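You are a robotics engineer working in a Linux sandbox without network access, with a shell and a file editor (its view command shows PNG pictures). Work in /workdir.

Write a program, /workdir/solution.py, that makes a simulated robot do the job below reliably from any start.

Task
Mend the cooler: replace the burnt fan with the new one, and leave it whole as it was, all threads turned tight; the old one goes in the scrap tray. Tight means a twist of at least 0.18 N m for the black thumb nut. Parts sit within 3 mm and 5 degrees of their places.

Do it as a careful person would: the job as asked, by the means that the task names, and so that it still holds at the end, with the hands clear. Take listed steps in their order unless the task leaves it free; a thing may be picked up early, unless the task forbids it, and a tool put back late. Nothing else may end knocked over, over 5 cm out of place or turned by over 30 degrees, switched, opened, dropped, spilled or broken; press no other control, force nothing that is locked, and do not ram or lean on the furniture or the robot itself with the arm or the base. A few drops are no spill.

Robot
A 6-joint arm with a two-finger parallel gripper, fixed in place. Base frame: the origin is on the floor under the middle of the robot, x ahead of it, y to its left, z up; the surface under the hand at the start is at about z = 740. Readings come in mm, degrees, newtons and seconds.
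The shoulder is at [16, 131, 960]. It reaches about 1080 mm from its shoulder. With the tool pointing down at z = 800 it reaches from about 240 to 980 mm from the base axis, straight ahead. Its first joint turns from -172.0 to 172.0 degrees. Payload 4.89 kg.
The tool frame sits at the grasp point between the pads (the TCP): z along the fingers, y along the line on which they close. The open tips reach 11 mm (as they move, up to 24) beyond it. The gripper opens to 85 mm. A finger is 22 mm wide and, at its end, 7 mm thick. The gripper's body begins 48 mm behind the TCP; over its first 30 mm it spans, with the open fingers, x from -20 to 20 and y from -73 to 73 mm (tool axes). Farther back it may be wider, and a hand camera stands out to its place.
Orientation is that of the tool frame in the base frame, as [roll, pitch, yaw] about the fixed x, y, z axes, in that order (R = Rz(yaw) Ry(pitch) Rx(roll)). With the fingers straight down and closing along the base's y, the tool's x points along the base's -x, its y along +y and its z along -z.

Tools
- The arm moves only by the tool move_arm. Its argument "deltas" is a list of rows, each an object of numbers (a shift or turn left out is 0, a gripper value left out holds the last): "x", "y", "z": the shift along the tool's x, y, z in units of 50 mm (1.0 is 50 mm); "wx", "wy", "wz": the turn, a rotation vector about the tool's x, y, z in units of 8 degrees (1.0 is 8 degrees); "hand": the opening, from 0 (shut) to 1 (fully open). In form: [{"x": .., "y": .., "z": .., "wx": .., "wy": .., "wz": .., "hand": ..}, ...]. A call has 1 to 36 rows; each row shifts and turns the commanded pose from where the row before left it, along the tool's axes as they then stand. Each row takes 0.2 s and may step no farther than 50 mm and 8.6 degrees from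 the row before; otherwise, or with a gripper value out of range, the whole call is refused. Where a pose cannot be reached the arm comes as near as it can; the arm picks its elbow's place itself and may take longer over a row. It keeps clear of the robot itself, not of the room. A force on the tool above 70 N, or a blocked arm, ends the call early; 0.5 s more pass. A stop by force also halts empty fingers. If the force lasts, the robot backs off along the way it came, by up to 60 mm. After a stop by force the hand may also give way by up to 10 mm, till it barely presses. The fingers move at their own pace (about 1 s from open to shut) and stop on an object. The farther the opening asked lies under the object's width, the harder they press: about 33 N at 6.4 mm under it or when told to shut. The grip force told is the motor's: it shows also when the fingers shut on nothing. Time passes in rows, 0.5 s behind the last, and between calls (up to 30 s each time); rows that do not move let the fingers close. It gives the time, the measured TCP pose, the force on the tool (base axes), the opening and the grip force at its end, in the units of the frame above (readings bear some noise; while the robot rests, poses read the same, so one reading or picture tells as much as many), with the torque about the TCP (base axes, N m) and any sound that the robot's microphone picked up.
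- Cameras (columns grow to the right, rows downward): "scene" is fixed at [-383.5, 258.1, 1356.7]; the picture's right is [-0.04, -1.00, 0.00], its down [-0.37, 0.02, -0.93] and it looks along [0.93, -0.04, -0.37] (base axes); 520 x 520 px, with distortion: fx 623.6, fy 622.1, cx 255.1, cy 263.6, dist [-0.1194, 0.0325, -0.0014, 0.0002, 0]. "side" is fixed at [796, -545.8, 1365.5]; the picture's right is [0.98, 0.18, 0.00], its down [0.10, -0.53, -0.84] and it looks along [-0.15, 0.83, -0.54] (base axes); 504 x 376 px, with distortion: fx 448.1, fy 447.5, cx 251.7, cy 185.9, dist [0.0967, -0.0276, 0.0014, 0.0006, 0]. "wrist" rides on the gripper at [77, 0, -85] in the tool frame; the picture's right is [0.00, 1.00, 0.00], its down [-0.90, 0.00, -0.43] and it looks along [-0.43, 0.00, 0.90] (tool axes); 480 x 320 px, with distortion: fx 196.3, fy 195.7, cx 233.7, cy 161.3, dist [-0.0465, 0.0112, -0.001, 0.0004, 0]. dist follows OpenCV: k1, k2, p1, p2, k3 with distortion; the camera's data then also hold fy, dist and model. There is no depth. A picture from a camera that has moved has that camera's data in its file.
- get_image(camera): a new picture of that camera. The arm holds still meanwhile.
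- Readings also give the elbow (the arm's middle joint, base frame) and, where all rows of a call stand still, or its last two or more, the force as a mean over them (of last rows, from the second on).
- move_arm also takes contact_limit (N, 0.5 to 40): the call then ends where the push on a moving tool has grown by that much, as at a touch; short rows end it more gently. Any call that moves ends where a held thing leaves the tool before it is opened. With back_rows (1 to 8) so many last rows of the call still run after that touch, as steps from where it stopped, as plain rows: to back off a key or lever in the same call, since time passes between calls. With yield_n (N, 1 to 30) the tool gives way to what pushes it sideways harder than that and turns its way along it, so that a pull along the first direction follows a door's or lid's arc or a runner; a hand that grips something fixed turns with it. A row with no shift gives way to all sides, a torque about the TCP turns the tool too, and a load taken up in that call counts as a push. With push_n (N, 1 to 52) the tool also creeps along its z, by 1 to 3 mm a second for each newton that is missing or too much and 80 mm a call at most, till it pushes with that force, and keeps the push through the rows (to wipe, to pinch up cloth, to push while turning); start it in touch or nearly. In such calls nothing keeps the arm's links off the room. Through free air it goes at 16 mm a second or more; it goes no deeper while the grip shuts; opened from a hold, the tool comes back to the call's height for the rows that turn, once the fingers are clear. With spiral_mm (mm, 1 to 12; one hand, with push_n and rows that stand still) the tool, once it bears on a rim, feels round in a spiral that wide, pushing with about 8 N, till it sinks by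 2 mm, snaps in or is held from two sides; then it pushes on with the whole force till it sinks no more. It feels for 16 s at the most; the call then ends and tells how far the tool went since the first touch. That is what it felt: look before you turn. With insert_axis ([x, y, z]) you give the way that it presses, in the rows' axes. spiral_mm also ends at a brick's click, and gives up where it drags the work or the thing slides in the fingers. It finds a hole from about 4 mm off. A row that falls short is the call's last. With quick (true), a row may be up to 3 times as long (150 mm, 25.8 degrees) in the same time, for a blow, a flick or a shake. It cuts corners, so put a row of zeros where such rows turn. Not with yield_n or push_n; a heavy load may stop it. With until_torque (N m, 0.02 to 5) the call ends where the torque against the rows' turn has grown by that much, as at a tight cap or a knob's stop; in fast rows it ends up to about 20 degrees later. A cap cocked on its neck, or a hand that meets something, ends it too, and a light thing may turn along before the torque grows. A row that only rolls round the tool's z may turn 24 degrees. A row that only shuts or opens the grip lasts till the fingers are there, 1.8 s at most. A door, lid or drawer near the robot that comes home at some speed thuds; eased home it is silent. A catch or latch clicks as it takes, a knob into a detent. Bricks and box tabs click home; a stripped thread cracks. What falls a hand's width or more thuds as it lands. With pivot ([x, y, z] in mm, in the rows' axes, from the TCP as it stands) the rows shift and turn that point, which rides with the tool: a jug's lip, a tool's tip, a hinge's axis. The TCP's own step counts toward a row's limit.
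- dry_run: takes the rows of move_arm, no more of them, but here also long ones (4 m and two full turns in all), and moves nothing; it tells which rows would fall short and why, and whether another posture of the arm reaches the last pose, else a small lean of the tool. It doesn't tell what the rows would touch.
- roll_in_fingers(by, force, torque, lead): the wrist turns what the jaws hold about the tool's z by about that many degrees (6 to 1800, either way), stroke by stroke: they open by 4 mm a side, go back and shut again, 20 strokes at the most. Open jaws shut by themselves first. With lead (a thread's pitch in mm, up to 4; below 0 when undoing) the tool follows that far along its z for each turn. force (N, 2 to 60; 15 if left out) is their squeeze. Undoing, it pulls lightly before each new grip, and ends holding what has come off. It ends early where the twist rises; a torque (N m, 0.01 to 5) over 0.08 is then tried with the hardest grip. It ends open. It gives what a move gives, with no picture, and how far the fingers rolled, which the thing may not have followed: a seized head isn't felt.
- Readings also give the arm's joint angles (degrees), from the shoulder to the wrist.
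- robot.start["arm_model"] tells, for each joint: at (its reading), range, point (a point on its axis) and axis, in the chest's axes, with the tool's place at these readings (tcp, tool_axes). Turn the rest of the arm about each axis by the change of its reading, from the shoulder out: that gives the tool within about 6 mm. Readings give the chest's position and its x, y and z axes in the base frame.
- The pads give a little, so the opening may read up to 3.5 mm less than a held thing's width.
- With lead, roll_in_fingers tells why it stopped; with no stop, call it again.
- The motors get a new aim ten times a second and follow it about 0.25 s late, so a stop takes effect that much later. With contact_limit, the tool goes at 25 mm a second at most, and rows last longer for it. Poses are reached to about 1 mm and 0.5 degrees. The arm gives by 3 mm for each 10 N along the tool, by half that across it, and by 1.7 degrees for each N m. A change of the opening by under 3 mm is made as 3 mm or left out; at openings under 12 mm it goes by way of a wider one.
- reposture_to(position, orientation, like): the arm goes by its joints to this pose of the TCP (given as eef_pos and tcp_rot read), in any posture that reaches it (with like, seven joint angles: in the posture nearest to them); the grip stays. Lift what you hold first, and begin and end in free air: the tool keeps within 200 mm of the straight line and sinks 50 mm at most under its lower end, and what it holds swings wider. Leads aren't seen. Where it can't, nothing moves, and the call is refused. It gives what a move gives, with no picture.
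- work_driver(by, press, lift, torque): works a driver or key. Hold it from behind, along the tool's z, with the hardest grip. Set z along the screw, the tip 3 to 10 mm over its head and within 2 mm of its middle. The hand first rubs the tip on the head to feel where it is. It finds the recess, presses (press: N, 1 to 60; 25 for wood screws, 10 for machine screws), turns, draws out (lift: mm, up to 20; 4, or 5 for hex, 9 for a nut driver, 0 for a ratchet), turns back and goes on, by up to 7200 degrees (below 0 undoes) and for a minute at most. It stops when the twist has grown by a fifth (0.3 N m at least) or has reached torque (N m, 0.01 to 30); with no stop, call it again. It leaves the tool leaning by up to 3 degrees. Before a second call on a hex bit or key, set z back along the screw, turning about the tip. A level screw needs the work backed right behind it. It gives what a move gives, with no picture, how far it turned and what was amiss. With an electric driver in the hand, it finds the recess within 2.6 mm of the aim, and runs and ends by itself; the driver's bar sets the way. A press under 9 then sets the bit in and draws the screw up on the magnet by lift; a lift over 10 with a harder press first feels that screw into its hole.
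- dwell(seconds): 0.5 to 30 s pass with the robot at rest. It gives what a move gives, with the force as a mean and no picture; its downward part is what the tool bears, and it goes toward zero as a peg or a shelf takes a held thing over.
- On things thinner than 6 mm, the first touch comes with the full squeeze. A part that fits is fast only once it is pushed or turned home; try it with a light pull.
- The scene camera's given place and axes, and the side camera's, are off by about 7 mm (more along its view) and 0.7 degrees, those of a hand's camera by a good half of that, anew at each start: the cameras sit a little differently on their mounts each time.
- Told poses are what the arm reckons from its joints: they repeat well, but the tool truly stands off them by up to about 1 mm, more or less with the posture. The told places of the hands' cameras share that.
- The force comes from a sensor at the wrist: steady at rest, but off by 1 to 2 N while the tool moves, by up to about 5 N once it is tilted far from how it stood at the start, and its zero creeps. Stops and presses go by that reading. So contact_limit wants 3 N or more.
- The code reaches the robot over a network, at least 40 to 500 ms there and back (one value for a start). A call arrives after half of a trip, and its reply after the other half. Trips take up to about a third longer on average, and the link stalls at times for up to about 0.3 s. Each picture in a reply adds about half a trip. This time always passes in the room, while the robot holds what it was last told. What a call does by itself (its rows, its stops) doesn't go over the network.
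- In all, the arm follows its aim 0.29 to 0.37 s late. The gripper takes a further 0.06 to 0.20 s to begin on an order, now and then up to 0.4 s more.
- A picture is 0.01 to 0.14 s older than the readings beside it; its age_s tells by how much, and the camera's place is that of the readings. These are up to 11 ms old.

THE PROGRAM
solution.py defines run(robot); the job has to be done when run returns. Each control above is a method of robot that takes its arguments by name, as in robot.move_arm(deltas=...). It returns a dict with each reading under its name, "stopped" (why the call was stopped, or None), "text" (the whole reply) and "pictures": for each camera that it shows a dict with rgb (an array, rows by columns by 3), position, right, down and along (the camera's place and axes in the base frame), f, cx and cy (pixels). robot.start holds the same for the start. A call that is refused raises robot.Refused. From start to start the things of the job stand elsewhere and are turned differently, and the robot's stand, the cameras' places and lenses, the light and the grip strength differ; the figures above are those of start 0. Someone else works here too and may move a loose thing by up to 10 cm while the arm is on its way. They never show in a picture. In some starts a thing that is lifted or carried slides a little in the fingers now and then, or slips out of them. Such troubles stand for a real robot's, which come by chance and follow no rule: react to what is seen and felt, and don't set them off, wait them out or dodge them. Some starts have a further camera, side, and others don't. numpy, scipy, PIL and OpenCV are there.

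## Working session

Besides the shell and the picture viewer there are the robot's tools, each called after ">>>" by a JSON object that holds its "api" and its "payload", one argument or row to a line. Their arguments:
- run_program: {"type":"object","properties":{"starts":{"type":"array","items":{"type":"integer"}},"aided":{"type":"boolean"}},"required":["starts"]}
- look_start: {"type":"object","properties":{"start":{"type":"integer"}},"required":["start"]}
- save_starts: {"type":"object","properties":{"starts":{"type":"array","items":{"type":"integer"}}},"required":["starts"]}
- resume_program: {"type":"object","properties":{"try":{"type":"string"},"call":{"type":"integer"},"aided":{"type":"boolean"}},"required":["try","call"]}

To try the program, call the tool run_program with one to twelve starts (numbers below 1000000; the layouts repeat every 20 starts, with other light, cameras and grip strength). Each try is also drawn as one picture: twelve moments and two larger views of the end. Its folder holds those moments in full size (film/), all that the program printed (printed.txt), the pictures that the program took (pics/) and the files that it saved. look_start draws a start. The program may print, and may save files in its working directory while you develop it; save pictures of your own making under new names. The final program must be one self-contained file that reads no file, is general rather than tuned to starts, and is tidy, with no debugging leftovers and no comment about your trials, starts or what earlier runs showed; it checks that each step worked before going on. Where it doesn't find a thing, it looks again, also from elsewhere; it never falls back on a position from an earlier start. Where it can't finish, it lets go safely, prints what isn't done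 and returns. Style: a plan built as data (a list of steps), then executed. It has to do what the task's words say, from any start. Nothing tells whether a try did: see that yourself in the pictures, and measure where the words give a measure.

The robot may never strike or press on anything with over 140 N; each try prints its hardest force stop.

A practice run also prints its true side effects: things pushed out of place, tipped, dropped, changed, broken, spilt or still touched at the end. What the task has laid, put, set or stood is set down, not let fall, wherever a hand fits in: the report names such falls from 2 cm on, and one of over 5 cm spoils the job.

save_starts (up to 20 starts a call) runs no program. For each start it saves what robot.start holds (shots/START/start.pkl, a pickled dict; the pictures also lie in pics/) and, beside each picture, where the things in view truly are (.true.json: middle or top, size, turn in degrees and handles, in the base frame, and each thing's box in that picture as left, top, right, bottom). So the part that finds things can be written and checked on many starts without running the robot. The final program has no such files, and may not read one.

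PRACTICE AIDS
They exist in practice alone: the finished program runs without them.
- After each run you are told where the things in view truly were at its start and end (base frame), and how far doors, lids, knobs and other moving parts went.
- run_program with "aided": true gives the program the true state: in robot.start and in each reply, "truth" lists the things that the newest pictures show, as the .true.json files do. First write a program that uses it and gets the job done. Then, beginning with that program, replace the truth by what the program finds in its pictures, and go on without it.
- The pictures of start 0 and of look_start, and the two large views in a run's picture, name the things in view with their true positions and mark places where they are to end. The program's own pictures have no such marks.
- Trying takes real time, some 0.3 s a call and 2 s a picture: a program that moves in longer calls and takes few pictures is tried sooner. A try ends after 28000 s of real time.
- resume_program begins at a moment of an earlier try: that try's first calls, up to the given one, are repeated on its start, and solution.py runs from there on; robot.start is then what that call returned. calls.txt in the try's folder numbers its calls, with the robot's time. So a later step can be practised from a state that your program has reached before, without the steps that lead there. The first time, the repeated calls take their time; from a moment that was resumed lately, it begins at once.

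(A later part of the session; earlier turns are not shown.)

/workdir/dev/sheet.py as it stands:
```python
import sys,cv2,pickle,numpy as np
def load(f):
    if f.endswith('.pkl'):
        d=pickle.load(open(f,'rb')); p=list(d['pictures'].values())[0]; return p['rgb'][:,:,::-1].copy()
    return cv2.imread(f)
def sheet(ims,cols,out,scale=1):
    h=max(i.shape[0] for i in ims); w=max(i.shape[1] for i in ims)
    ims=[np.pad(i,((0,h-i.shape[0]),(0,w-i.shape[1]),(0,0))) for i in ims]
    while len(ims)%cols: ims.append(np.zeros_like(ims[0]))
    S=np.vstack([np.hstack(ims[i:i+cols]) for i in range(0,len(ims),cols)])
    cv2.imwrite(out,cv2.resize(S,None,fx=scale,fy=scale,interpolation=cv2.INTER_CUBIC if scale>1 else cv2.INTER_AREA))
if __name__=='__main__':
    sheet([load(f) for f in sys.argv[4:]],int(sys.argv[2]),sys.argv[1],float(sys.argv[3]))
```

```bash
cd /workdir; cat src/d_arm.py src/e_scene.py
```

```text
# ---------------------------------------------------------------------------- the arm

class Arm:
    """Takes the tool through poses in the base frame, within the reach and the wrist's range."""
    SPAN = 806.0                                # upper arm and forearm, a little short of straight
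    SIDE, FORWARD, HAND = 133.3, 99.7, 242.0    # the three links of the wrist
    NEAREST = 290.0                             # from the base axis
    ROLL_LIMIT = 166.0
    FULL_OPENING = 85.0

    def __init__(self, robot):
        self.robot = robot
        self.shoulder = np.add(robot.start["chest position"], robot.start["arm_model"]["point"][0])
        self._read(robot.start)
        self.aim = self.pose
        self.mount = Mount(robot.start["pictures"]["wrist"], self.pose)
        self.idle_pull = self.idle_twist = 0.0

    def _read(self, reply):
        self.pose = frame(reply["eef_pos"], Rotation.from_euler("xyz", reply["tcp_rot"], degrees=True).as_rotvec(degrees=True))
        self.opening = reply["gripper_width"]
        self.pull = -reply.get("mean force", reply["contact_force"])[2]
        self.twist = reply["wrist_torque"][2]
        self.let_slip = "left the tool" in (reply["stopped"] or "")

    def _wrist(self, position, axis):
        """How far upper arm and forearm have to span, and the tool's x at zero roll."""
        wrist = position - self.HAND * axis - self.shoulder
        swing = np.arctan2(wrist[1], wrist[0]) - np.arcsin(min(1, self.SIDE / np.hypot(*wrist[:2])))
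        side = np.array([-np.sin(swing), np.cos(swing), 0])
        inward = unit(np.cross(side, axis))
        return np.linalg.norm(wrist - self.SIDE * side + self.FORWARD * inward), inward

    def roll(self, pose):
        """The angle of the last joint at that pose."""
        inward = self._wrist(pose[:3, 3], pose[:3, 2])[1]
        return float(np.degrees(np.arctan2(-inward @ pose[:3, 1], inward @ pose[:3, 0])))

    def posed(self, position, axis, roll):
        inward, pose = self._wrist(position, axis)[1], frame(position)
        pose[:3, :3] = np.c_[inward, np.cross(axis, inward), axis]
        return pose @ frame(turn=roll * UP)

    def reaches(self, pose):
        return (self._wrist(pose[:3, 3], pose[:3, 2])[0] < self.SPAN and np.hypot(*pose[:2, 3]) > self.NEAREST
                and abs(self.roll(pose)) < self.ROLL_LIMIT + 3)

    def path(self, start, end, step=45.0):
        """Poses along the straight line, one to a row; the wrist goes the way round that it can."""
        ends = np.array([np.r_[pose[:3, 3], pose[:3, 2], self.roll(pose)] for pose in (start, end)])
        count = max(1, int(np.ceil(distance(start, end) / step)))
        while True:
            poses = [self.posed(row[:3], unit(row[3:6]), row[6]) for row in np.linspace(*ends, count + 1)]
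            widest = max(map(angle_between, poses, poses[1:]))
            if widest < 8.2:
                return poses[1:]
            count = int(np.ceil(count * widest / 8))

    def follow(self, poses, opening=None, **limits):
        """Goes through the poses; tells whether it got to the last without a stop."""
        for first in range(0, len(poses), 36):
            rows = []
            for pose in poses[first:first + 36]:
                step = inverse(self.aim) @ pose
                values = np.r_[step[:3, 3] / 50, turn_between(frame(), step) / 8].round(5)
                rows.append(dict(zip(("x", "y", "z", "wx", "wy", "wz"), values.tolist())))
                if opening is not None:
                    rows[-1]["hand"] = opening / self.FULL_OPENING
                self.aim = pose
            reply = self.robot.move_arm(deltas=rows, **limits)
            self._read(reply)
            if reply["stopped"] or distance(self.aim, self.pose) > 5 or angle_between(self.aim, self.pose) > 2:
                self.aim = self.pose
            if reply["stopped"]:
                return False
        return True

    def move(self, pose, step=45.0, **limits):
        return self.follow(self.path(self.aim, pose, step), **limits)

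    def settle(self, pose):
        """Takes out what the measured pose still lacks, by halves, since every move errs a little."""
        if distance(self.aim, pose) + angle_between(self.aim, pose) > 0.05:
            self.move(pose)
        for _ in range(3):
            if distance(self.pose, pose) < 0.55 and angle_between(self.pose, pose) < 0.4:
                return
            self.aim = nudged(pose, np.r_[(self.pose - pose)[:3, 3], turn_between(pose, self.pose)] / 2)
            self.move(pose)

    def spin(self, angle, lead=0.0, step=24.0, **limits):
        """Rolls about the tool's z, which screws in for a positive angle, and follows the lead."""
        angles = np.linspace(0, angle, int(np.ceil(abs(angle) / (step - 0.1))) + 1)[1:, None]
        return self.follow(list(self.aim @ frame(angles * lead / 360 * UP, angles * UP)), **limits)

    def rest(self):
        """Stands still for steady readings."""
        self._read(self.robot.dwell(seconds=0.5))

    def tare(self):
        """Notes what the wrist's sensor reads in free air."""
        self.rest()
        self.idle_pull, self.idle_twist = self.pull, self.twist

    def set_opening(self, opening):
        self._read(self.robot.move_arm(deltas=[{"hand": min(opening / self.FULL_OPENING, 1)}]))

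    def look(self):
        self.rest()
        return View(self.robot.get_image(camera="wrist")["pictures"]["wrist"], self.mount, self.pose, self.opening)
# ---------------------------------------------------------------------------- what is where

NO_FIT = Fit(None, 0.0, 0.0, 0.0)


def convincing(fit):
    return fit.support > 0.5 and fit.fill > 0.55 and fit.seen > 0.33


def merit(fit):
    return fit.support * fit.fill * min(1, 1.6 * fit.seen)


class Scene:
    """The things on the bench as far as they have been seen, and the room between them."""
    CELLS = np.stack(np.meshgrid(np.arange(100.0, 1100, 10), np.arange(-800.0, 800, 10), indexing="ij"), -1)

    def __init__(self):
        self.things = make_things()
        self.cooler, self.tray = self.things["cooler"], self.things["tray"]
        self.bench = BENCH_Z
        self.mat = np.zeros(self.CELLS.shape[:2], bool)
        self.rng = np.random.default_rng(0)

    def known(self, *ignored):
        return [thing for thing in self.things.values() if thing.pose is not None and thing not in ignored]

    def obstacles(self, *ignored):
        return [box for thing in self.known(*ignored) for box in thing.boxes()]

    def mounted(self):
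        return [thing for thing in self.things.values() if thing.mounted]

    def home(self, thing):
        return self.cooler.pose @ thing.home

    def put_cooler(self, pose):
        for thing in self.mounted():
            thing.pose = at_level(pose, self.bench) @ thing.home

    def at_home(self, thing, pose):
        home = self.home(thing)
        return distance(pose, home) < 2.5 and min(angle_between(other, home) for other in thing.variants(pose)) < 4

    def in_tray(self, pose):
        return self.tray.pose is not None and (np.abs(carry(inverse(self.tray.pose), pose[:3, 3])) < (46, 46, 25)).all()

    def floor(self, thing, pose):
        return self.bench + TRAY_FLOOR * (thing is not self.tray and self.in_tray(pose))

    def resting(self, thing, pose):
        """The pose squared up with the floor under it, or None if the thing doesn't lie flat there."""
        axis = np.abs(pose[2, :3]).argmax()
        normal = pose[:3, axis] * np.sign(pose[2, axis])
        level = turned(pose, rotation_onto(normal, UP))
        drop = thing.shape.foot(level) - self.floor(thing, pose)
        flat_enough = np.abs(carry(level - pose, thing.shape.corners)[:, 2]).max() < 4.5
        return shifted(level, -drop * UP) if flat_enough and abs(drop) < 6 else None

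    def note(self, thing, pose):
        """Notes where a loose thing lies, with its y as level as its symmetry allows."""
        if pose[2, 2] < -0.7 and 180 not in thing.kind.rests:
            pose = pose @ frame(turn=(180, 0, 0))
        if abs(pose[2, 2]) < 0.7:
            pose = min(thing.variants(pose), key=lambda variant: abs(variant[2, 1]))
        resting = self.resting(thing, pose)
        thing.pose = pose if resting is None else resting
        thing.hint = thing.pose[:3, 3]

    def chart(self, view):
        """Notes where the view shows bare mat."""
        cells = view.cells(view.project(np.insert(self.CELLS, 2, self.bench, -1)))
        self.mat |= view.clear[cells] & (view.colours[MAT][cells] > 0.5)

    def clearance(self, boxes, poses, ignored=(), spacing=7.0):
        """How near boxes that ride on the poses come to the things (up to 40), and to the bench."""
        skin = np.vstack([box.skin(max(spacing, box.half.min() / 2)) for box in boxes])
        points = np.vstack([carry(pose, skin) for pose in poses])
        gap = 40.0
        for box in self.obstacles(*ignored):
            gap = box.gap(points[points[:, 2] < box.corners()[:, 2].max() + gap]).min(initial=gap)
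        return float(gap), float(points[:, 2].min() - self.bench)

    def free_spots(self, thing):
        """Level poses on bare mat before the cooler with room for the thing, the best first."""
        points = np.insert(self.CELLS, 2, self.bench + 5, -1)
        free = self.mat.copy()
        for box in self.obstacles(thing):
            free &= box.gap(points) > 28
        offsets = np.stack(np.meshgrid(np.arange(-450.0, 451, 10), np.arange(-450.0, -99, 10)), -1).reshape(-1, 2)
        outline = Box(frame(), thing.shape.half() * (1, 1, 0) + (4, 4, 0)).skin(15)
        for offset in offsets[np.argsort(np.linalg.norm(offsets - thing.aside, axis=1))]:
            spot = self.cooler.pose @ frame((*offset, 0))
            cells = np.round((carry(spot, outline)[:, :2] - self.CELLS[0, 0]) / 10).astype(int)
            if (cells >= 0).all() and (cells < free.shape).all() and free[tuple(cells.T)].all():
                yield spot

    def tray_spots(self):
        offsets = sorted(itertools.product((0, -13, 13, -26, 26), repeat=2), key=lambda offset: np.hypot(*offset))
        return [at_level(self.tray.pose, self.bench + TRAY_FLOOR) @ frame((*offset, 0)) for offset in offsets]

    def search(self, thing, views, shape=None, tumbled=False):
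        """The best fit of a thing anywhere in the last of the views.

        A thing that may have tumbled is sought on all its sides, leaning, and on top of the cooler.
        """
        shape, screens = shape or thing.shape, self.obstacles(thing)
        evidence = Evidence(shape, views, self.known(thing), bench_only=True)
        size, slack = float(shape.half().max()), views[-1].mount.slack
        rests = thing.kind.rests if tumbled else (0,)
        trials = [(rest, self.bench, 0) for rest in rests]
        if tumbled:
            top = max(part.pose[2, 3] + part.shape.half()[2] for part in self.mounted() if part.kind in (PLATE, FAN))
            trials += [(rest, level, 12) for rest in rests for level in (self.bench + 15, top)]
        fits = [(0.0, -1, NO_FIT)]
        for rest, level, lean in trials:
            resting = frame(turn=(0, rest, 0))
            turns = frame(turn=self.rng.normal(size=(3000, 3)) * (lean, lean, 0))
            turns = turns @ frame(turn=self.rng.uniform(0, 360, (3000, 1)) * UP) @ resting
            seeds = evidence.seeds(turns, level - shape.foot(resting), self.rng)
            if level > self.bench + 40:
                seeds[::2, :2, 3] = carry(self.cooler.pose, self.rng.uniform(-1, 1, (1500, 3)) * (100, 35, 0))[:, :2]
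            shift, turn = 4 + size / 10, min(14, 4 + 300 / size)
            spread = freedom((shift, shift, 0.7 * lean + slack / 2), (lean, lean, turn))
            for pose in evolve(evidence, seeds, spread, self.rng)[:3]:
                fit = track(shape, pose, views, spread / 2, self.rng, screens)
                if thing.kind is FIXTURE or abs(min(self.clearance(shape.boxes, [fit.pose], [thing]))) < 6:
                    fits.append((merit(fit) - 0.08 * (lean > 0) - 0.03 * (rest > 0), len(fits), fit))
        return max(fits)[-1]
```

```bash
cd /workdir; cat src/f_hand.py
```

```text
# ---------------------------------------------------------------------------- handling things

Grasp = namedtuple("Grasp", "tool in_hand")

HOVER = 45.0                    # from where the last straight stretch of the way begins
PITCH_RANGE = (-50.0, 30.0)     # how far the hand can lean close to the bench: camera up, camera down


def outward_lean(point, angle):
    """The rotation vector that swings a tool, pointing down at the point, to point away from the robot."""
    return angle * np.cross(unit(point * (1, 1, 0)), UP)


def grip_pitch(in_hand):
    """By how much the tool is pitched about the closing line from standing square on the held thing."""
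    back = -inverse(in_hand)[:3, 2]
    return float(np.degrees(np.arctan2(back[0], back[2])))


def between_pads(in_hand):
    """A pose in the tool frame less what the flat pads rule out: it can only slide and pitch."""
    return frame(in_hand[:3, 3] * (1, 0, 1), (180, 0, 0)) @ frame(turn=(0, -grip_pitch(in_hand), 0))


class Hand:
    """Travels, looks, and takes and sets down things."""

    def __init__(self, robot):
        self.arm, self.scene = Arm(robot), Scene()
        self.held, self.in_hand = None, None

    def load(self, tool=np.eye(4)):
        return [box.at(tool @ self.in_hand) for box in self.held.shape.boxes] if self.held else []

    def follow(self, poses, **options):
        """Goes through the poses, minding the held thing; tells whether it went without a stop."""
        arrived = self.arm.follow(poses, **options)
        if self.held and (self.arm.let_slip or self.arm.opening < self.held.width() - 6):
            thing, self.held = self.held, None
            thing.hint = self.arm.pose[:3, 3]
            raise Setback(f"the {thing.name} slipped from the fingers")
        return arrived

    def move(self, pose, step=30.0, **options):
        return self.follow(self.arm.path(self.arm.aim, pose, step), **options)

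    def travel(self, goal, opening=None):
        """Goes to the goal over whatever stands in between, no higher than it has to."""
        arm, step = self.arm, 26.0 if self.held else 45.0
        riders = hand_boxes(max(arm.opening, opening or 0)) + self.load()
        for level, sloping in itertools.product(np.arange(self.scene.bench + 60, 1160, 12), (False, True)):
            first, last = (at_level(pose, max(pose[2, 3], level)) for pose in (arm.aim, goal))
            last = goal if sloping else last
            crossing = [first] + arm.path(first, last, 18)
            if all(map(arm.reaches, crossing[1:])):
                gap, height = self.scene.clearance(riders, crossing, spacing=14)
                if gap > 16 and height > 43:
                    legs = [leg for leg in ((arm.aim, first), (first, last), (last, goal))
                            if distance(*leg) + angle_between(*leg) > 0.05]
                    if not self.follow([pose for leg in legs for pose in arm.path(*leg, step)], opening=opening):
                        raise Setback("the hand was stopped on its way")
                    return
        raise Setback("there is no clear way for the hand")

    def lower(self, goal, force=5.0, beyond=4.0):
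        """Goes down until it touches something; tells how far above the goal it ended."""
        near = shifted(goal, 13 * UP)
        if self.arm.aim[2, 3] < near[2, 3] or self.move(near, 5, contact_limit=force):
            self.move(shifted(goal, -beyond * UP), 2, contact_limit=force)
        return self.arm.pose[2, 3] - goal[2, 3]

    def rise(self, height):
        """Goes straight up, as far as the arm reaches."""
        steps = self.arm.path(self.arm.aim, shifted(self.arm.aim, height * UP), 12)
        self.follow(list(itertools.takewhile(self.arm.reaches, steps)))

    def look(self):
        view = self.arm.look()
        if not self.held and self.scene.cooler.pose is not None:
            self.scene.chart(view)
        return view

    def look_at(self, point, height, yaw=None):
        """A picture from about that height over the point, or None if the hand can't get there."""
        yaw = heading(self.arm.aim) if yaw is None else yaw
        riders = hand_boxes(self.arm.opening) + self.load()
        for more, lean, turn in itertools.product((0, 50, 100), (0, 10, 20, 30, -12, -25), (0, 30, -30, 90, -90, 180)):
            pose = frame(point, outward_lean(point, lean)) @ pointing_down((0, 0, height + more), yaw + turn) @ frame((-25, 0, 0))
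            if self.arm.reaches(pose) and self.scene.clearance(riders, [pose], spacing=14)[0] > 25:
                self.travel(pose, None if self.held else Arm.FULL_OPENING)
                return self.look()
        return None

    def find(self, thing, tumbled=True):
        """Looks for a thing where it was last, then in widening circles; a second view has to bear it out."""
        scene, thing.pose = self.scene, None
        tumbled = tumbled and thing.kind is not FIXTURE
        centre, yaw = np.r_[thing.hint[:2], scene.bench], heading(self.arm.aim)
        for radius, count, height in ((0, 1, 190), (0, 3, 260), (180, 6, 280), (400, 9, 330)):
            for angle in yaw + 360 * np.arange(count) / count + 90 * (count == 3):
                view = self.look_at(carry(frame(centre, angle * UP), np.array([radius, 0, 0])), height, None if radius else angle)
                fit = scene.search(thing, [view], tumbled=tumbled) if view else NO_FIT
                if merit(fit) > 0.25:
                    closer = self.look_at(fit.pose[:3, 3], 110 + thing.shape.half().max(), heading(self.arm.aim) + 75)
                    fit = scene.search(thing, [view, closer], tumbled=tumbled) if closer else fit
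                    if convincing(fit):
                        scene.note(thing, fit.pose)
                        return
        raise GiveUp(f"the {thing.name} is nowhere to be seen")

    def confirm(self, thing):
        """Checks in a new picture that a loose thing lies where it was, and notes its exact place."""
        scene = self.scene
        lying = scene.resting(thing, thing.pose) is not None
        spread = flat(3, 0 if thing.kind is NUT and tilt(thing.pose) < 20 else 3) if lying else freedom((2, 2, 2), (2, 2, 2))
        screens = scene.obstacles(thing) + self.load(self.arm.pose)
        fit = track(thing.shape, thing.pose, [self.look()], spread, scene.rng, screens)
        if not convincing(fit):
            thing.hint, thing.pose = thing.pose[:3, 3], None
            raise Setback(f"the {thing.name} is not where it was")
        scene.note(thing, fit.pose)

    def grasps(self, thing, pitches):
        """All ways to grip the thing across its y, pitched so about that line from the side that is up."""
        reach, half = tip_reach(thing.width()), thing.shape.half()
        for pose, pitch in itertools.product(thing.variants(thing.pose), pitches):
            side = 90 * round(np.degrees(np.arctan2(pose[2, 0], pose[2, 2])) / 90)
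            if abs(pose[2, 1]) > min(abs(variant[2, 1]) for variant in thing.variants(pose)) + (0.1 if side % 180 else 0.6):
                continue
            slants = [(half[0 if side % 180 else 2], pitch)]
            if side:
                if (pitch < 0) != (side > 0) and side % 180:
                    continue
                slants.append((half[2 if side % 180 else 0] + 2, sum(PITCH_RANGE) - pitch))
            spare = 2.0 if side else thing.kind.spare
            depth = min((height - spare - 11 * abs(np.sin(np.radians(slant)))) / np.cos(np.radians(slant))
                        for height, slant in slants)
            tool = frame(turn=(0, side + pitch, 0)) @ pointing_down((0, 0, reach - depth), 0)
            yield Grasp(pose @ tool, inverse(tool))

    def choose_grasp(self, thing):
        """The squarest grasp with room for the hand; a thing that has tipped is gripped so that it can be stood up."""
        arm, boxes = self.arm, hand_boxes(thing.width() + 14)
        choices = [(0,), (-10, 10), (-20, 20), (-32,)] if tilt(thing.pose) < 45 else [PITCH_RANGE, (-35, 15), (-20, 0)]
        rated = []
        for pitches in choices:
            for grasp in self.grasps(thing, pitches):
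                way = [grasp.tool @ frame((0, 0, -back)) for back in (3, 20, HOVER)]
                if all(map(arm.reaches, way + [grasp.tool, shifted(grasp.tool, HOVER * UP)])):
                    gap, height = self.scene.clearance(boxes, way, [thing])
                    turning = abs(arm.roll(grasp.tool) - arm.roll(arm.aim)) / 150
                    if min(gap, height) > 0:
                        rated.append((min(gap, 14) - turning - abs(pitches[0]) / 20, len(rated), grasp))
            if rated and max(rated)[0] > 2:
                break
        if not rated:
            thing.hint, thing.pose = thing.pose[:3, 3], thing.pose if thing.mounted else None
            raise Setback(f"there is no room to grip the {thing.name}")
        return max(rated)[-1]

    def shut_on(self, thing):
        self.arm.set_opening(thing.width() - 10)
        if abs(self.arm.opening - thing.width() + 1) > 3.5:
            self.arm.set_opening(thing.width() + 14)
            thing.hint, thing.pose = thing.pose[:3, 3], thing.pose if thing.mounted else None
            raise Setback(f"the fingers missed the {thing.name}")

    def aim_at(self, thing, grasp):
        """The tool pose of the grasp on the thing as it lies now."""
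        if not thing.mounted:
            self.confirm(thing)
        return min((pose @ inverse(grasp.in_hand) for pose in thing.variants(thing.pose)),
                   key=lambda tool: angle_between(tool, grasp.tool))

    def take(self, thing):
        """Grips a thing, watching it all the way down, and lifts it clear."""
        if self.held is thing:
            return
        if thing.pose is None:
            self.find(thing)
        for _ in range(4):
            grasp = self.choose_grasp(thing)
            self.travel(grasp.tool @ frame((0, 0, -HOVER)), thing.width() + 14)
            tool = self.aim_at(thing, grasp)
            if distance(tool, grasp.tool) < 2.5:
                break
        else:
            raise Setback(f"the {thing.name} won't lie still")
        if not self.move(tool, 5, contact_limit=6):
            raise Setback(f"the fingers met something on their way to the {thing.name}")
        tool = self.aim_at(thing, grasp)
        if distance(tool, self.arm.pose) > 5:
            raise Setback(f"the {thing.name} has shifted")
        self.arm.settle(tool)
        self.shut_on(thing)
        self.hold(thing, between_pads(inverse(self.arm.pose) @ tool @ grasp.in_hand))

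    def hold(self, thing, in_hand):
        """Lifts the gripped thing straight up: off the studs, or off the bench."""
        rise = self.scene.bench + STUD_TOP + 6 - thing.shape.foot(self.arm.pose @ in_hand) if thing.mounted else 20
        self.held, self.in_hand, thing.pose, thing.mounted = thing, in_hand, None, False
        if not self.move(shifted(self.arm.aim, max(rise, 12) * UP), 5, contact_limit=18):
            self.arm.rest()
            if self.arm.pull > 12:
                raise Setback(f"the {thing.name} is caught")

    def check_hold(self):
        """Measures how the thing now sits in the fingers; tells whether that could be seen."""
        view, plays = self.look(), [((1.5, 0.4, 4), (0.5, 4, 0.5))]
        if self.held.kind is NUT:       # so small that its size says little of its distance
            plays.insert(0, ((0, 0.4, 4), (0, 0, 0)))
        for shifts, turns in plays:
            fit = track(self.held.shape, view.tool @ self.in_hand, [view], freedom(shifts, turns, view.tool), self.scene.rng)
            if convincing(fit):
                self.in_hand = between_pads(inverse(view.tool) @ fit.pose)
                return True
        return False

    def setting(self, spot, yaw, lean):
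        """The tool pose that sets the held thing on the spot, as nearly upright as the hand can turn it."""
        pitch = grip_pitch(self.in_hand)
        side = 0 if abs(pitch) < 95 else 90 * np.sign(pitch)
        pose = spot @ frame(turn=yaw * UP) @ frame(turn=(0, np.clip(pitch - side, *PITCH_RANGE) - pitch, 0))
        pose = turned(pose, outward_lean(spot[:3, 3], lean))
        return shifted(pose, (spot[2, 3] - self.held.shape.foot(pose)) * UP) @ inverse(self.in_hand)

    def choose_setting(self, spots, leans=(0,)):
        arm, boxes = self.arm, hand_boxes(self.held.width() + 14)
        for lean in leans:
            for spot in spots:
                options = [(spot, yaw, lean) for yaw in self.held.kind.yaws if yaw % 90 == 0]
                for option in sorted(options, key=lambda o: abs(arm.roll(self.setting(*o)) - arm.roll(arm.aim))):
                    way = [shifted(self.setting(*option), up * UP) for up in (8, 30, 70)]
                    if all(map(arm.reaches, way)) and self.scene.clearance(boxes + self.load(), way)[0] > 5:
                        return option
        raise Setback(f"there is no room to set the {self.held.name} down")

    def set_down(self, option):
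        self.check_hold()
        tool = self.setting(*option)
        self.move(shifted(tool, HOVER * UP))
        if self.lower(tool, beyond=10) > 13:
            self.scene.mat[np.linalg.norm(self.scene.CELLS - tool[:2, 3], axis=-1) < self.held.shape.half().max()] = False
            raise Setback(f"something lies where the {self.held.name} was to go")
        thing = self.let_go()
        self.scene.note(thing, shifted(thing.pose, (option[0][2, 3] - thing.shape.foot(thing.pose)) * UP))
        self.confirm(thing)

    def park(self):
        """Lays the held thing on a free spot of the mat."""
        option = self.choose_setting(self.scene.free_spots(self.held))
        self.travel(shifted(self.setting(*option), HOVER * UP))
        self.set_down(option)

    def let_go(self):
        thing, self.held = self.held, None
        thing.pose = self.arm.pose @ self.in_hand
        self.arm.set_opening(thing.width() + 14)
        self.move(self.arm.aim @ frame((0, 0, -HOVER)), 12)
        return thing

    def take_squarely(self, thing):
        """Takes a thing, and takes it afresh until it sits square and deep in the fingers."""
        for _ in range(5):
            self.take(thing)
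            if self.check_hold() and self.holds_squarely():
                return
            self.park()
        raise Setback(f"the {thing.name} won't sit square in the fingers")

    def holds_squarely(self):
        thing = self.held
        slide = self.in_hand[2, 3] + thing.shape.half()[2] - thing.kind.spare - tip_reach(thing.width())
        return tilt(self.in_hand) > 174 and slide < (3 if thing.kind is NUT else 11)
```

```bash
cd /workdir; cat src/g_job.py; cat dev/wrap.py; cat dev/ed.py; cat dev/lib.py
```

```text
# ---------------------------------------------------------------------------- the steps of the job

SURVEY_HEIGHT = 1100.0          # clear of everything on the bench
SURVEY_POINTS = ((680, 0), (600, 300), (600, -300), (430, 0), (400, 480), (400, -480))
TIGHT = 0.18                    # N m
TWIST_AIM = 2 * TIGHT           # leaves room for the sensor's noise
STROKE = 2 * Arm.ROLL_LIMIT


class Mender(Hand):
    """Every step checks its own result, and may be begun again after a setback."""

    def __init__(self, robot):
        super().__init__(robot)
        self.things = self.scene.things
        self.views = []

    def find_cooler(self):
        arm, scene = self.arm, self.scene
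        whole = assembly(scene.mounted())
        self.move(at_level(arm.aim, max(arm.aim[2, 3], SURVEY_HEIGHT)), opening=Arm.FULL_OPENING)
        for point in SURVEY_POINTS:
            self.move(pointing_down((*point, SURVEY_HEIGHT), 180), 45)
            first = self.look()
            fit = scene.search(scene.cooler, [first], whole)
            if merit(fit) < 0.25:
                continue
            pose = fit.pose if fit.pose[:2, 1] @ fit.pose[:2, 3] > 0 else turned(fit.pose, 180 * UP)
            over = at_level(pose, SURVEY_HEIGHT - 40)
            self.move(next(filter(arm.reaches, (over @ pointing_down((0, y, 0), -90) for y in range(50, -300, -25)))), 45)
            second = self.look()
            fit = track(whole, pose, [second], freedom((6, 6, 4), (0, 0, 1.5)), scene.rng)
            if convincing(fit):
                scene.put_cooler(fit.pose)
                self.views = [first, second]
                for view in self.views:
                    scene.chart(view)
                return
            self.move(at_level(arm.aim, SURVEY_HEIGHT))
        raise GiveUp("the cooler is nowhere to be seen")

    def find_leaflet(self):
        """The leaflet only has to be kept clear of; the job goes on if there is none."""
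        leaflet, over = self.things["leaflet"], self.arm.aim
        for turn in (50, -50, None):
            fit = self.scene.search(leaflet, self.views)
            if convincing(fit):
                leaflet.pose = fit.pose
                return
            if turn:
                self.move(turned(over, turn * UP))
                self.views.append(self.look())

    def feel_bench(self):
        spot = next(filter(self.arm.reaches, (pose @ pointing_down((0, 0, tip_reach(26)), -90)
                                              for pose in self.scene.free_spots(self.things["frame"]))), None)
        if spot is None:
            raise GiveUp("there is no free room on the bench")
        self.travel(shifted(spot, 30 * UP), 26)
        height = self.lower(spot, force=4, beyond=15)
        self.rise(20)
        if abs(height) > 12:
            raise Setback("the bench was not felt")
        self.scene.bench += height
        self.scene.put_cooler(self.scene.cooler.pose)

    def calibrate_camera(self):
        scene = self.scene
        centre = carry(scene.cooler.pose, STUD_TOP * UP)
        yaws = [heading(scene.cooler.pose) + turn for turn in (0, 90, 180, 270)]
        yaws.sort(key=lambda yaw: self.arm.roll(pointing_down(centre, yaw)))
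        views = [view for view in (self.look_at(centre, 75, yaw) for yaw in yaws) if view]
        fit = calibrate(assembly(scene.mounted()), scene.cooler.pose, self.views[1:2] + views, scene.rng)
        if fit.support < 0.7:
            raise Setback("the pictures of the cooler don't agree")
        scene.put_cooler(fit.pose)
        self.views += views
        leaflet = self.things["leaflet"]
        if leaflet.pose is not None:
            leaflet.pose = track(leaflet.shape, at_level(leaflet.pose, scene.bench), self.views,
                                 freedom((20, 5, 0), (0, 0, 1), leaflet.pose), scene.rng, scene.obstacles(leaflet)).pose

    def locate(self, name):
        """Finds a thing in the pictures taken so far, or else goes looking."""
        thing = self.things[name]
        fit = max((self.scene.search(thing, [view]) for view in self.views[:2]), key=merit)
        if convincing(fit) and fit.seen > 0.6:
            self.scene.note(thing, fit.pose)
        else:
            thing.hint = self.scene.cooler.pose[:3, 3]
            self.find(thing, tumbled=False)

    def lay_aside(self, name):
        thing, scene = self.things[name], self.scene
        if thing.pose is None and self.held is not thing:
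            self.find(thing)
        if (self.held is thing or thing.mounted or scene.resting(thing, thing.pose) is None
                or scene.clearance(thing.shape.boxes, [thing.pose], [thing])[0] < 20):
            self.take(thing)
            self.park()

    def pick_out_burnt_fan(self):
        scene, burnt_shape = self.scene, fan_shape(True)
        view = self.look_at(carry(scene.cooler.pose, STUD_TOP * UP), 60)
        fans = [thing for thing in scene.mounted() if thing.kind is FAN]
        scores = [colour_fill(burnt_shape, fan.pose, [view], scene.obstacles(fan))[0]
                  - colour_fill(fan.shape, fan.pose, [view], scene.obstacles(fan))[0] for fan in fans]
        if np.diff(sorted(scores))[-1] < 0.15:
            self.move(turned(self.arm.aim, 40 * np.sign(self.arm.roll(self.arm.aim)) * UP))
            raise Setback("no fan stands out as burnt")
        burnt = self.things.pop(fans[np.argmax(scores)].name)
        burnt.name, burnt.shape, burnt.aside = "burnt fan", burnt_shape, (170, -290)
        self.things[burnt.name] = burnt
        self.things["new fan"].home = burnt.home

    def scrap(self, name):
        thing, scene = self.things[name], self.scene
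        if scene.tray.pose is None:
            self.find(scene.tray)
        if thing.pose is None and self.held is not thing:
            self.find(thing)
        if self.held is thing or not scene.in_tray(thing.pose):
            self.take(thing)
            for _ in range(2):
                option = self.choose_setting(scene.tray_spots(), leans=(0, 8, 16, 24))
                self.travel(shifted(self.setting(*option), HOVER * UP))
                self.confirm(scene.tray)
            self.set_down(option)
        self.look_at(scene.tray.pose[:3, 3], 130)
        self.confirm(scene.tray)
        self.confirm(thing)
        if not scene.in_tray(thing.pose):
            raise Setback(f"the {name} is not in the tray")

    def offer(self, home, offset):
        """Holds the thing just over the mouth of its place, shifted by offset; gives the tool pose at the mouth."""
        thing, arm = self.held, self.arm
        mouth = at_level(home, self.scene.bench + thing.kind.entry + thing.shape.half()[2]) @ frame((*offset, 0))
        over = max(0, STUD_TOP - thing.kind.entry) + 18
        for stage in (over, 11):
            tool = shifted(mouth, stage * UP) @ inverse(self.in_hand)
            if distance(tool, arm.aim) > 60 or angle_between(tool, arm.aim) > 15:
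                self.travel(tool)
            elif not self.move(tool, 5, contact_limit=6):
                raise Setback(f"the {thing.name} met something over its place")
            if stage == over and not (self.check_hold() and self.holds_squarely()):
                self.park()
                raise Setback(f"the {thing.name} has slid in the fingers")
        tool = mouth @ inverse(self.in_hand)
        if self.move(shifted(tool, 2.5 * UP), 2.5, contact_limit=5):
            arm.settle(shifted(tool, 2.5 * UP))
        return tool

    def offsets(self):
        """Where to try a part: at its place, then all round it."""
        return [(0, 0)] + [radius * point for radius in (1.2, 2.4) for point in circle(1, sides=6)]

    def install(self, name):
        """Sets a plate over the studs, or a fan into its seat."""
        thing, scene, arm = self.things[name], self.scene, self.arm
        if thing.pose is None and self.held is not thing:
            self.find(thing)
        if self.held is thing or not scene.at_home(thing, thing.pose):
            self.take_squarely(thing)
            self.insert(self.choose_home())
            self.let_go()
        else:
            self.look_at(thing.pose[:3, 3], 90)
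        fit = track(thing.shape, scene.home(thing), [self.look()], freedom((1, 1, 1), (1, 1, 1)), scene.rng,
                    scene.obstacles(thing))
        if not (convincing(fit) and scene.at_home(thing, fit.pose)):
            thing.hint, thing.pose = scene.home(thing)[:3, 3], None
            raise Setback(f"the {name} doesn't sit in its place")
        thing.pose, thing.mounted = scene.home(thing), True

    def choose_home(self):
        """The way round that the held thing can go into its place with the least turn of the wrist."""
        arm, boxes, rated = self.arm, hand_boxes(self.held.width() + 14), []
        for home in self.held.variants(self.scene.home(self.held)):
            tool = home @ inverse(self.in_hand)
            if arm.reaches(tool) and self.scene.clearance(boxes, [shifted(tool, 4 * UP)])[0] > 1:
                rated.append((abs(arm.roll(tool) - arm.roll(arm.aim)), len(rated), home))
        if not rated:
            self.park()
            raise Setback("the part can't be put in as it is held")
        return min(rated)[-1]

    def insert(self, home):
        thing = self.held
        for offset in self.offsets():
            mouth = self.offer(home, offset)
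            seated = at_level(mouth, (home @ inverse(self.in_hand))[2, 3])
            if thing.kind is PLATE:
                pitch = grip_pitch(self.in_hand)
                if self.lower(mouth, force=4, beyond=5) > -4 or not self.check_hold() or abs(grip_pitch(self.in_hand) - pitch) > 1.2:
                    self.rise(10)
                    continue
            if self.lower(seated, force=8, beyond=3) < 1.8:
                return
            self.rise(8)
        self.park()
        raise Setback(f"the {thing.name} won't go into its place")

    def nut_grip(self, nut, rise, roll):
        """The tool pose on a nut that stands by rise above its seat."""
        height = rise - nut.shape.half()[2] + nut.kind.spare + tip_reach(nut.width())
        return self.arm.posed(carry(self.scene.home(nut), height * UP), -UP, roll)

    def regrip(self, nut, rise, roll):
        """Takes hold of a nut on its stud, with the wrist at that roll."""
        arm, grip = self.arm, self.nut_grip(nut, rise, roll)
        arm.set_opening(nut.width() + 12)
        if distance(arm.aim, grip) > 10:
            self.travel(shifted(self.nut_grip(nut, rise, arm.roll(arm.aim)), 40 * UP))
            arm.spin(roll - arm.roll(arm.aim))
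            if self.lower(grip, force=6, beyond=0) > 2:
                raise Setback(f"the fingers met something on their way to the {nut.name}")
        else:
            arm.spin(roll - arm.roll(arm.aim))
        if distance(arm.pose, grip) > 1:
            arm.settle(grip)
        arm.tare()
        self.shut_on(nut)

    def thread_holds(self):
        """Pulls lightly on the gripped nut."""
        arm, grip = self.arm, self.arm.aim
        arm.follow([at_level(grip, max(grip[2, 3], arm.pose[2, 3]) + up) for up in (1.5, 3, 3, 3, 3)])
        holds = arm.pull - arm.idle_pull > 2.5
        if holds:
            arm.follow([at_level(grip, arm.pose[2, 3])])
        return holds

    def in_nut_grip(self, nut):
        return inverse(self.nut_grip(nut, 0, 0)) @ at_level(self.nut_grip(nut, 0, 0) @ frame(turn=(180, 0, 0)),
                                                            self.scene.home(nut)[2, 3])

    def unscrew(self, name):
        nut = self.things[name]
        free_rise = THREAD_TOP - nut.shape.foot(nut.home)
        for stroke in range(14 if nut.mounted else 0):
            rise = min(stroke * STROKE / 360 * THREAD_PITCH, free_rise)
            self.regrip(nut, rise, Arm.ROLL_LIMIT)
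            self.arm.spin(-STROKE, THREAD_PITCH)
            if rise > free_rise - 3 and not self.thread_holds():
                self.hold(nut, self.in_nut_grip(nut))
                break
        if nut.mounted:
            raise Setback(f"the {name} won't come off")
        self.lay_aside(name)

    def start_thread(self, nut):
        """Sets the nut on its stud and turns it till the thread has caught; gives its rise above the seat."""
        arm, scene = self.arm, self.scene
        self.take_squarely(nut)
        grip = self.nut_grip(nut, 0, -Arm.ROLL_LIMIT + 2)
        home = at_level(grip @ frame(turn=(180, 0, 0)), scene.home(nut)[2, 3])
        for offset in self.offsets():
            mouth = self.offer(home, offset)
            arm.tare()
            if self.lower(mouth, force=4, beyond=6) < (THREAD_TOP - STUD_TOP) / 2:
                self.move(shifted(arm.aim, -1.2 * UP))
                arm.spin(Arm.ROLL_LIMIT - arm.roll(arm.aim), THREAD_PITCH)
                if self.thread_holds():
                    self.held, nut.pose, nut.mounted = None, scene.home(nut), True
                    return THREAD_TOP - nut.shape.foot(nut.home) - THREAD_PITCH / 2
            self.rise(8)
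        self.park()
        raise Setback(f"the {nut.name} won't go onto its thread")

    def screw_on(self, name, slack):
        """Runs a nut down to the grille and takes it back by slack, so that the stack stays level."""
        nut = self.things[name]
        rise = 0 if nut.mounted else self.start_thread(nut)
        for _ in range(12):
            self.regrip(nut, max(rise, 0), -Arm.ROLL_LIMIT)
            if not self.arm.spin(STROKE, THREAD_PITCH * (rise > 0.5), until_torque=0.15) and rise < 2.5:
                break
            rise -= (self.arm.roll(self.arm.aim) + Arm.ROLL_LIMIT) / 360 * THREAD_PITCH
        else:
            raise Setback(f"the {name} doesn't come down on the grille")
        if slack:
            self.regrip(nut, 0, max(self.arm.roll(self.arm.aim), slack - Arm.ROLL_LIMIT))
            self.arm.spin(-slack, THREAD_PITCH)
        self.leave_nut(nut)

    def leave_nut(self, nut):
        self.arm.set_opening(nut.width() + 12)
        self.rise(40)

    def tighten(self, name):
        """Turns a nut on, a little at a time, until it stands against the twist aimed at."""
        nut, arm = self.things[name], self.arm
        for _ in range(4):
            self.regrip(nut, 0, -Arm.ROLL_LIMIT)
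            while arm.roll(arm.aim) < Arm.ROLL_LIMIT - 4:
                arm.follow([arm.aim @ frame(turn=4 * UP)] * 3)
                if arm.twist - arm.idle_twist > TWIST_AIM:
                    self.leave_nut(nut)
                    return
        raise Setback(f"the {name} doesn't get tight")

    def inspect(self):
        scene = self.scene
        view = self.look_at(carry(scene.cooler.pose, STUD_TOP * UP), 110, heading(scene.cooler.pose) - 90)
        if refine(assembly(scene.mounted()), scene.cooler.pose, [view], flat(1, 0.5)).support < 0.6:
            raise Setback("the cooler doesn't look as it did")

    def withdraw(self):
        self.arm.set_opening(max(self.arm.opening, 40))
        self.rise(100)

    def recover(self):
        """Gets the hand clear after a setback."""
        self.rise(40)

    def abandon(self):
        """Sets down what is held, and gets the hand clear."""
        for attempt in (self.park, self.set_down_here):
            if self.held:
                with contextlib.suppress(Setback, GiveUp):
                    attempt()
        self.withdraw()

    def set_down_here(self):
        self.lower(at_level(self.arm.aim, self.scene.bench))
        self.let_go()


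# ---------------------------------------------------------------------------- the plan

Step = namedtuple("Step", "words action arguments", defaults=((),))

PLAN = [
    Step("find the cooler", Mender.find_cooler),
    Step("find the leaflet", Mender.find_leaflet),
    Step("feel for the bench", Mender.feel_bench),
    Step("calibrate the hand camera", Mender.calibrate_camera),
    Step("find the scrap tray", Mender.locate, ("tray",)),
    Step("find the new fan", Mender.locate, ("new fan",)),
    Step("take off the left nut", Mender.unscrew, ("left nut",)),
    Step("take off the right nut", Mender.unscrew, ("right nut",)),
    Step("lift off the grille", Mender.lay_aside, ("grille",)),
    Step("lift off the filter cassette", Mender.lay_aside, ("cassette",)),
    Step("lift off the fan frame", Mender.lay_aside, ("frame",)),
    Step("pick out the burnt fan", Mender.pick_out_burnt_fan),
    Step("put the burnt fan in the scrap tray", Mender.scrap, ("burnt fan",)),
    Step("seat the new fan", Mender.install, ("new fan",)),
    Step("put back the fan frame", Mender.install, ("frame",)),
    Step("put back the filter cassette", Mender.install, ("cassette",)),
    Step("put back the grille", Mender.install, ("grille",)),
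    Step("screw on the left nut", Mender.screw_on, ("left nut", 100)),
    Step("screw on the right nut", Mender.screw_on, ("right nut", 0)),
    Step("tighten the left nut", Mender.tighten, ("left nut",)),
    Step("tighten the right nut", Mender.tighten, ("right nut",)),
    Step("check that the left nut is still tight", Mender.tighten, ("left nut",)),
    Step("look the cooler over", Mender.inspect),
    Step("take the hand away", Mender.withdraw),
]
ATTEMPTS = 8


def carry_out(mender, step):
    for attempt in range(ATTEMPTS):
        try:
            if attempt:
                mender.recover()
            return step.action(mender, *step.arguments)
        except Setback as setback:
            print(f"{step.words}: {setback}")
    raise GiveUp(f"{ATTEMPTS} attempts failed")


def run(robot):
    mender = Mender(robot)
    for index, step in enumerate(PLAN):
        try:
            carry_out(mender, step)
        except (GiveUp, robot.Refused) as trouble:
            mender.abandon()
            print(f"Stopped: {trouble}. Not done: {'; '.join(rest.words for rest in PLAN[index:])}.")
            return
    print("The cooler is mended.")


# ============================================================================ DEV WRAPPER (not in the final file)
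import pickle as _pickle, time as _time, traceback as _tb, resource as _res, sys as _sys
_log = None
_state = {"n": 0, "t": 0, "truth": {}, "pic": 0, "fit": 0}
def L(*a):
    print(f"[{_state['n']:4d} {_state['t']:6.1f}]", *a, file=_log, flush=True)
def _p(pose):
    if pose is None: return "None"
    return f"({pose[0,3]:.1f},{pose[1,3]:.1f},{pose[2,3]:.1f} h{heading(pose):.1f} t{tilt(pose):.1f})"
class _Proxy:
    def __init__(self, robot):
        self._r = robot; self.start = robot.start; self.Refused = robot.Refused
    def _note(self, r):
        for t in r.get("truth") or []:
            _state["truth"].setdefault("all", []).append(t)
    def move_arm(self, **k):
        _state["n"] += 1
        d = k["deltas"]
        try:
            r = self._r.move_arm(**k)
        except self._r.Refused as e:
            L("REFUSED", e, d); raise
        _state["t"] = r.get("t", _state["t"])
        s = {a: round(sum(x.get(a, 0) for x in d) * (50 if len(a) == 1 else 8), 1) for a in ("x", "y", "z", "wx", "wy", "wz")}
        s = {a: v for a, v in s.items() if v}
        extra = {a: v for a, v in k.items() if a != "deltas"}
        if "hand" in d[-1]: extra["hand"] = round(d[-1]["hand"] * 85, 1)
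        L(f"   move {len(d)} {s} {extra} -> {r['eef_pos']} {r['tcp_rot']} F{r.get('mean force', r['contact_force'])} T{r['wrist_torque']} w{r['gripper_width']} j{r['joint angles'][-1]}",
          ("STOP " + r["stopped"]) if r["stopped"] else "", " | ".join(l for l in r["text"].splitlines() if "heard" in l or "short" in l))
        return r
    def __getattr__(self, name):
        def call(**k):
            _state["n"] += 1
            r = getattr(self._r, name)(**k)
            if name != "get_image":
                _state["t"] = r.get("t", _state["t"]); L(f"   move {name} {k} -> {r['eef_pos']} {r['tcp_rot']} F{r.get('mean force', r['contact_force'])} T{r['wrist_torque']} w{r['gripper_width']}", ("STOP " + r["stopped"]) if r["stopped"] else "", " | ".join(l for l in r["text"].splitlines() if "heard" in l))
            else:
                _state["last"] = r
            return r
        return call
_look0 = Arm.look
def _look(self):
    v = _look0(self); r = _state["last"]; _state["pic"] += 1; v.index = _state["pic"]; v.truth = r.get("truth")
    p = dict(r["pictures"]["wrist"]); p["rgb"] = cv2.imencode(".png", np.ascontiguousarray(p["rgb"]))[1]
    _pickle.dump({"picture": p, "w": self.opening, "truth": v.truth, "correction": self.mount.correction, "slack": self.mount.slack, "told": self.mount.told, "tool": v.tool}, open(f"v{v.index:03d}.pkl", "wb"))
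    L(f"  look v{v.index:03d}", _p(v.tool))
    return v
Arm.look = _look
def _overlay(view, shape, pose, tag):
    k = 2
    im = cv2.resize(np.uint8(np.clip(view.image, 0, 255))[:, :, ::-1], None, fx=k, fy=k, interpolation=cv2.INTER_CUBIC)
    if pose is not None:
        m = match_edges(view, view.gradients(), shape, pose, 1.5); e = misfits([m], pose)
        for p, x in zip(view.project(carry(pose, m.points)), e):
            cv2.circle(im, tuple(int(round(((c + .5) * k - .5) * 16)) for c in p), 20, (0, 255, 0) if abs(x) < 0.8 else (0, 0, 255), -1, cv2.LINE_AA, 4)
    cv2.putText(im, tag, (5, 20), 0, 0.6, (255, 0, 255), 2)
    _state["fit"] += 1
    cv2.imwrite(f"f{_state['fit']:03d}.jpg", im, [cv2.IMWRITE_JPEG_QUALITY, 80])
    return f"f{_state['fit']:03d}"
def _near(view, pose):
    if not getattr(view, "truth", None) or pose is None: return ""
    c = [t for t in view.truth if "centre" in t]
    if not c: return ""
    t = min(c, key=lambda t: np.linalg.norm(np.array(t["centre"]) - pose[:3, 3]))
    return f" | truth {t['name']} {t['centre']} yaw {t.get('yaw')} tilt {t.get('tilt')} err {np.round(pose[:3,3]-t['centre'],1)}"
def _report(kind, shape, fit, views):
    tag = f"{kind} v{views[-1].index} sup {fit.support:.2f} fill {fit.fill:.2f} seen {fit.seen:.2f}"
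    L("  FIT", _overlay(views[-1], shape, fit.pose, tag), tag, _p(fit.pose), _near(views[-1], fit.pose))
_depth = [0]
_track0 = track
def track(shape, guess, views, *a, **k):
    fit = _track0(shape, guess, views, *a, **k)
    if not _depth[0]:
        _report("track:" + _sys._getframe(1).f_code.co_name, shape, fit, views); L("      guess", _p(guess))
    return fit
_search0 = Scene.search
def _search(self, thing, views, shape=None, **k):
    _depth[0] += 1
    try: fit = _search0(self, thing, views, shape, **k)
    finally: _depth[0] -= 1
    _report("search:" + thing.name, shape or thing.shape, fit, views)
    return fit
Scene.search = _search
_cal0 = calibrate
def calibrate(shape, guess, views, rng):
    _depth[0] += 1
    try: fit = _cal0(shape, guess, views, rng)
    finally: _depth[0] -= 1
    _report("calibrate", shape, fit, views); c = views[0].mount.correction
    L("  correction", c[:3, 3].round(2), turn_between(frame(), c).round(2))
    return fit
def _show(x):
    if isinstance(x, Thing): return x.name
    if isinstance(x, np.ndarray) and x.shape == (4, 4): return _p(x)
    if isinstance(x, Grasp): return "Grasp" + _p(x.tool) + _p(x.in_hand)
    if isinstance(x, np.ndarray): return str(x.round(1))
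    if isinstance(x, (tuple, list)): return "(" + ",".join(map(_show, x[:4])) + ")"
    if isinstance(x, float): return f"{x:.2f}"
    return str(x)[:40]
def _trace(cls, name):
    f = getattr(cls, name, None)
    if f is None: return
    def g(self, *a, **k):
        L(" >", name, *map(_show, a), *(f"{n}={_show(v)}" for n, v in k.items()))
        t0 = _time.process_time()
        r = f(self, *a, **k)
        dt = _time.process_time() - t0
        if r is not None or name == "check_hold": L(" <", name, _show(r), f"cpu {dt:.1f}", _p(self.in_hand) if name == "check_hold" else "")
        return r
    setattr(cls, name, g)
for _n in "travel lower find confirm choose_grasp take check_hold choose_setting set_down park let_go holds_squarely".split(): _trace(Hand, _n)
for _n in "offer insert regrip thread_holds start_thread".split(): _trace(Mender, _n)
_carry0 = carry_out
_print0 = print
def carry_out(mender, step):
    L("STEP", step.words, f"cpu {_time.process_time():.0f} rss {_res.getrusage(0).ru_maxrss // 1024}")
    _state["mender"] = mender
    _carry0(mender, step)
    _pickle.dump(_dump(mender), open(f"state_{_state['n']:04d}.pkl", "wb"))
def _dump(m):
    return {"things": {n: (t.pose, t.hint, t.mounted, t.home) for n, t in m.things.items()}, "bench": m.scene.bench, "mat": m.scene.mat,
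            "correction": m.arm.mount.correction, "told": m.arm.mount.told, "held": m.held and m.held.name, "in_hand": m.in_hand, "aim": m.arm.aim}
def print(*a, **k):
    if "file" not in k:
        _print0(f"[{_state['n']:4d} {_state['t']:6.1f}] SAYS", *a, file=_log, flush=True)
    _print0(*a, **k)
_run0 = run
def run(robot):
    global _log
    _log = open("log.txt", "w")
    try:
        _run0(_Proxy(robot))
    except Exception:
        _print0(_tb.format_exc(), file=_log, flush=True); _print0(_tb.format_exc()[-700:])
    L("END", f"cpu {_time.process_time():.0f} rss {_res.getrusage(0).ru_maxrss // 1024}")
    _print0(f"t={_state['t']} calls={_state['n']}")
def sub(f,a,b):
    f='/workdir/src/'+{'a':'a_geo','b':'b_models','c':'c_vision','d':'d_arm','e':'e_scene','f':'f_hand','g':'g_job'}[f]+'.py' if len(f)==1 else f
    s=open(f).read(); assert s.count(a)==1,(f,a,s.count(a))
    open(f,'w').write(s.replace(a,b))
def between(f,a,b,new):
    """replace from the start of a up to (not including) b"""
    f='/workdir/src/'+{'a':'a_geo','b':'b_models','c':'c_vision','d':'d_arm','e':'e_scene','f':'f_hand','g':'g_job'}[f]+'.py' if len(f)==1 else f
    s=open(f).read(); assert s.count(a)==1,(f,a,s.count(a)); i=s.index(a); j=s.index(b,i+1) if b else len(s)
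    open(f,'w').write(s[:i]+new+s[j:])
import pickle,glob,json,time,sys,os
os.environ.setdefault('OPENBLAS_NUM_THREADS','1')
exec(''.join(open(f).read() for f in sorted(glob.glob('/workdir/src/[a-z]_*.py'))))
sys.path.insert(0,'/workdir/dev')
from sheet import sheet
def start(s): return pickle.load(open(f'/workdir/shots/{s%20}/start.pkl','rb'))
def lview(f,mount,w=None):
    d=pickle.load(open(f,'rb')); v=View(d['pictures']['wrist'],mount,d.get('w',85) if w is None else w); v.truth=d.get('truth'); return v
def draw(view,items=(),k=2,mask=True):
    im=cv2.resize(np.uint8(np.clip(view.image,0,255))[:,:,::-1],None,fx=k,fy=k,interpolation=cv2.INTER_CUBIC)
    if mask:
        cs,_=cv2.findContours(cv2.resize(np.uint8(view.clear),None,fx=k,fy=k,interpolation=cv2.INTER_NEAREST),cv2.RETR_LIST,cv2.CHAIN_APPROX_SIMPLE); cv2.drawContours(im,cs,-1,(255,0,255),1)
    for shape,pose in items:
        m=match_edges(view,view.gradients(),shape,pose,1.5); e=misfits([m],pose)
        for p,x in zip(view.project(carry(pose,m.points)),e):
            cv2.circle(im,tuple(int(round(((c+.5)*k-.5)*16)) for c in p),20,(0,255,0) if abs(x)<0.8 else (0,0,255),-1,cv2.LINE_AA,4)
    return im
def truth_pose(t): return frame(t['centre'],t['yaw']*UP)
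class _M: pass
def rview(f):
    """a view saved by the dev wrapper"""
    d=pickle.load(open(f,'rb')); m=Mount.__new__(Mount); m.told,m.correction,m.slack=d['told'],d['correction'],d['slack']
    p=dict(d['picture']); p['rgb']=cv2.imdecode(p['rgb'],-1)
    v=View(p,m,d['tool'],d['w']); v.truth=d['truth']; v.raw=p['rgb']; return v
```

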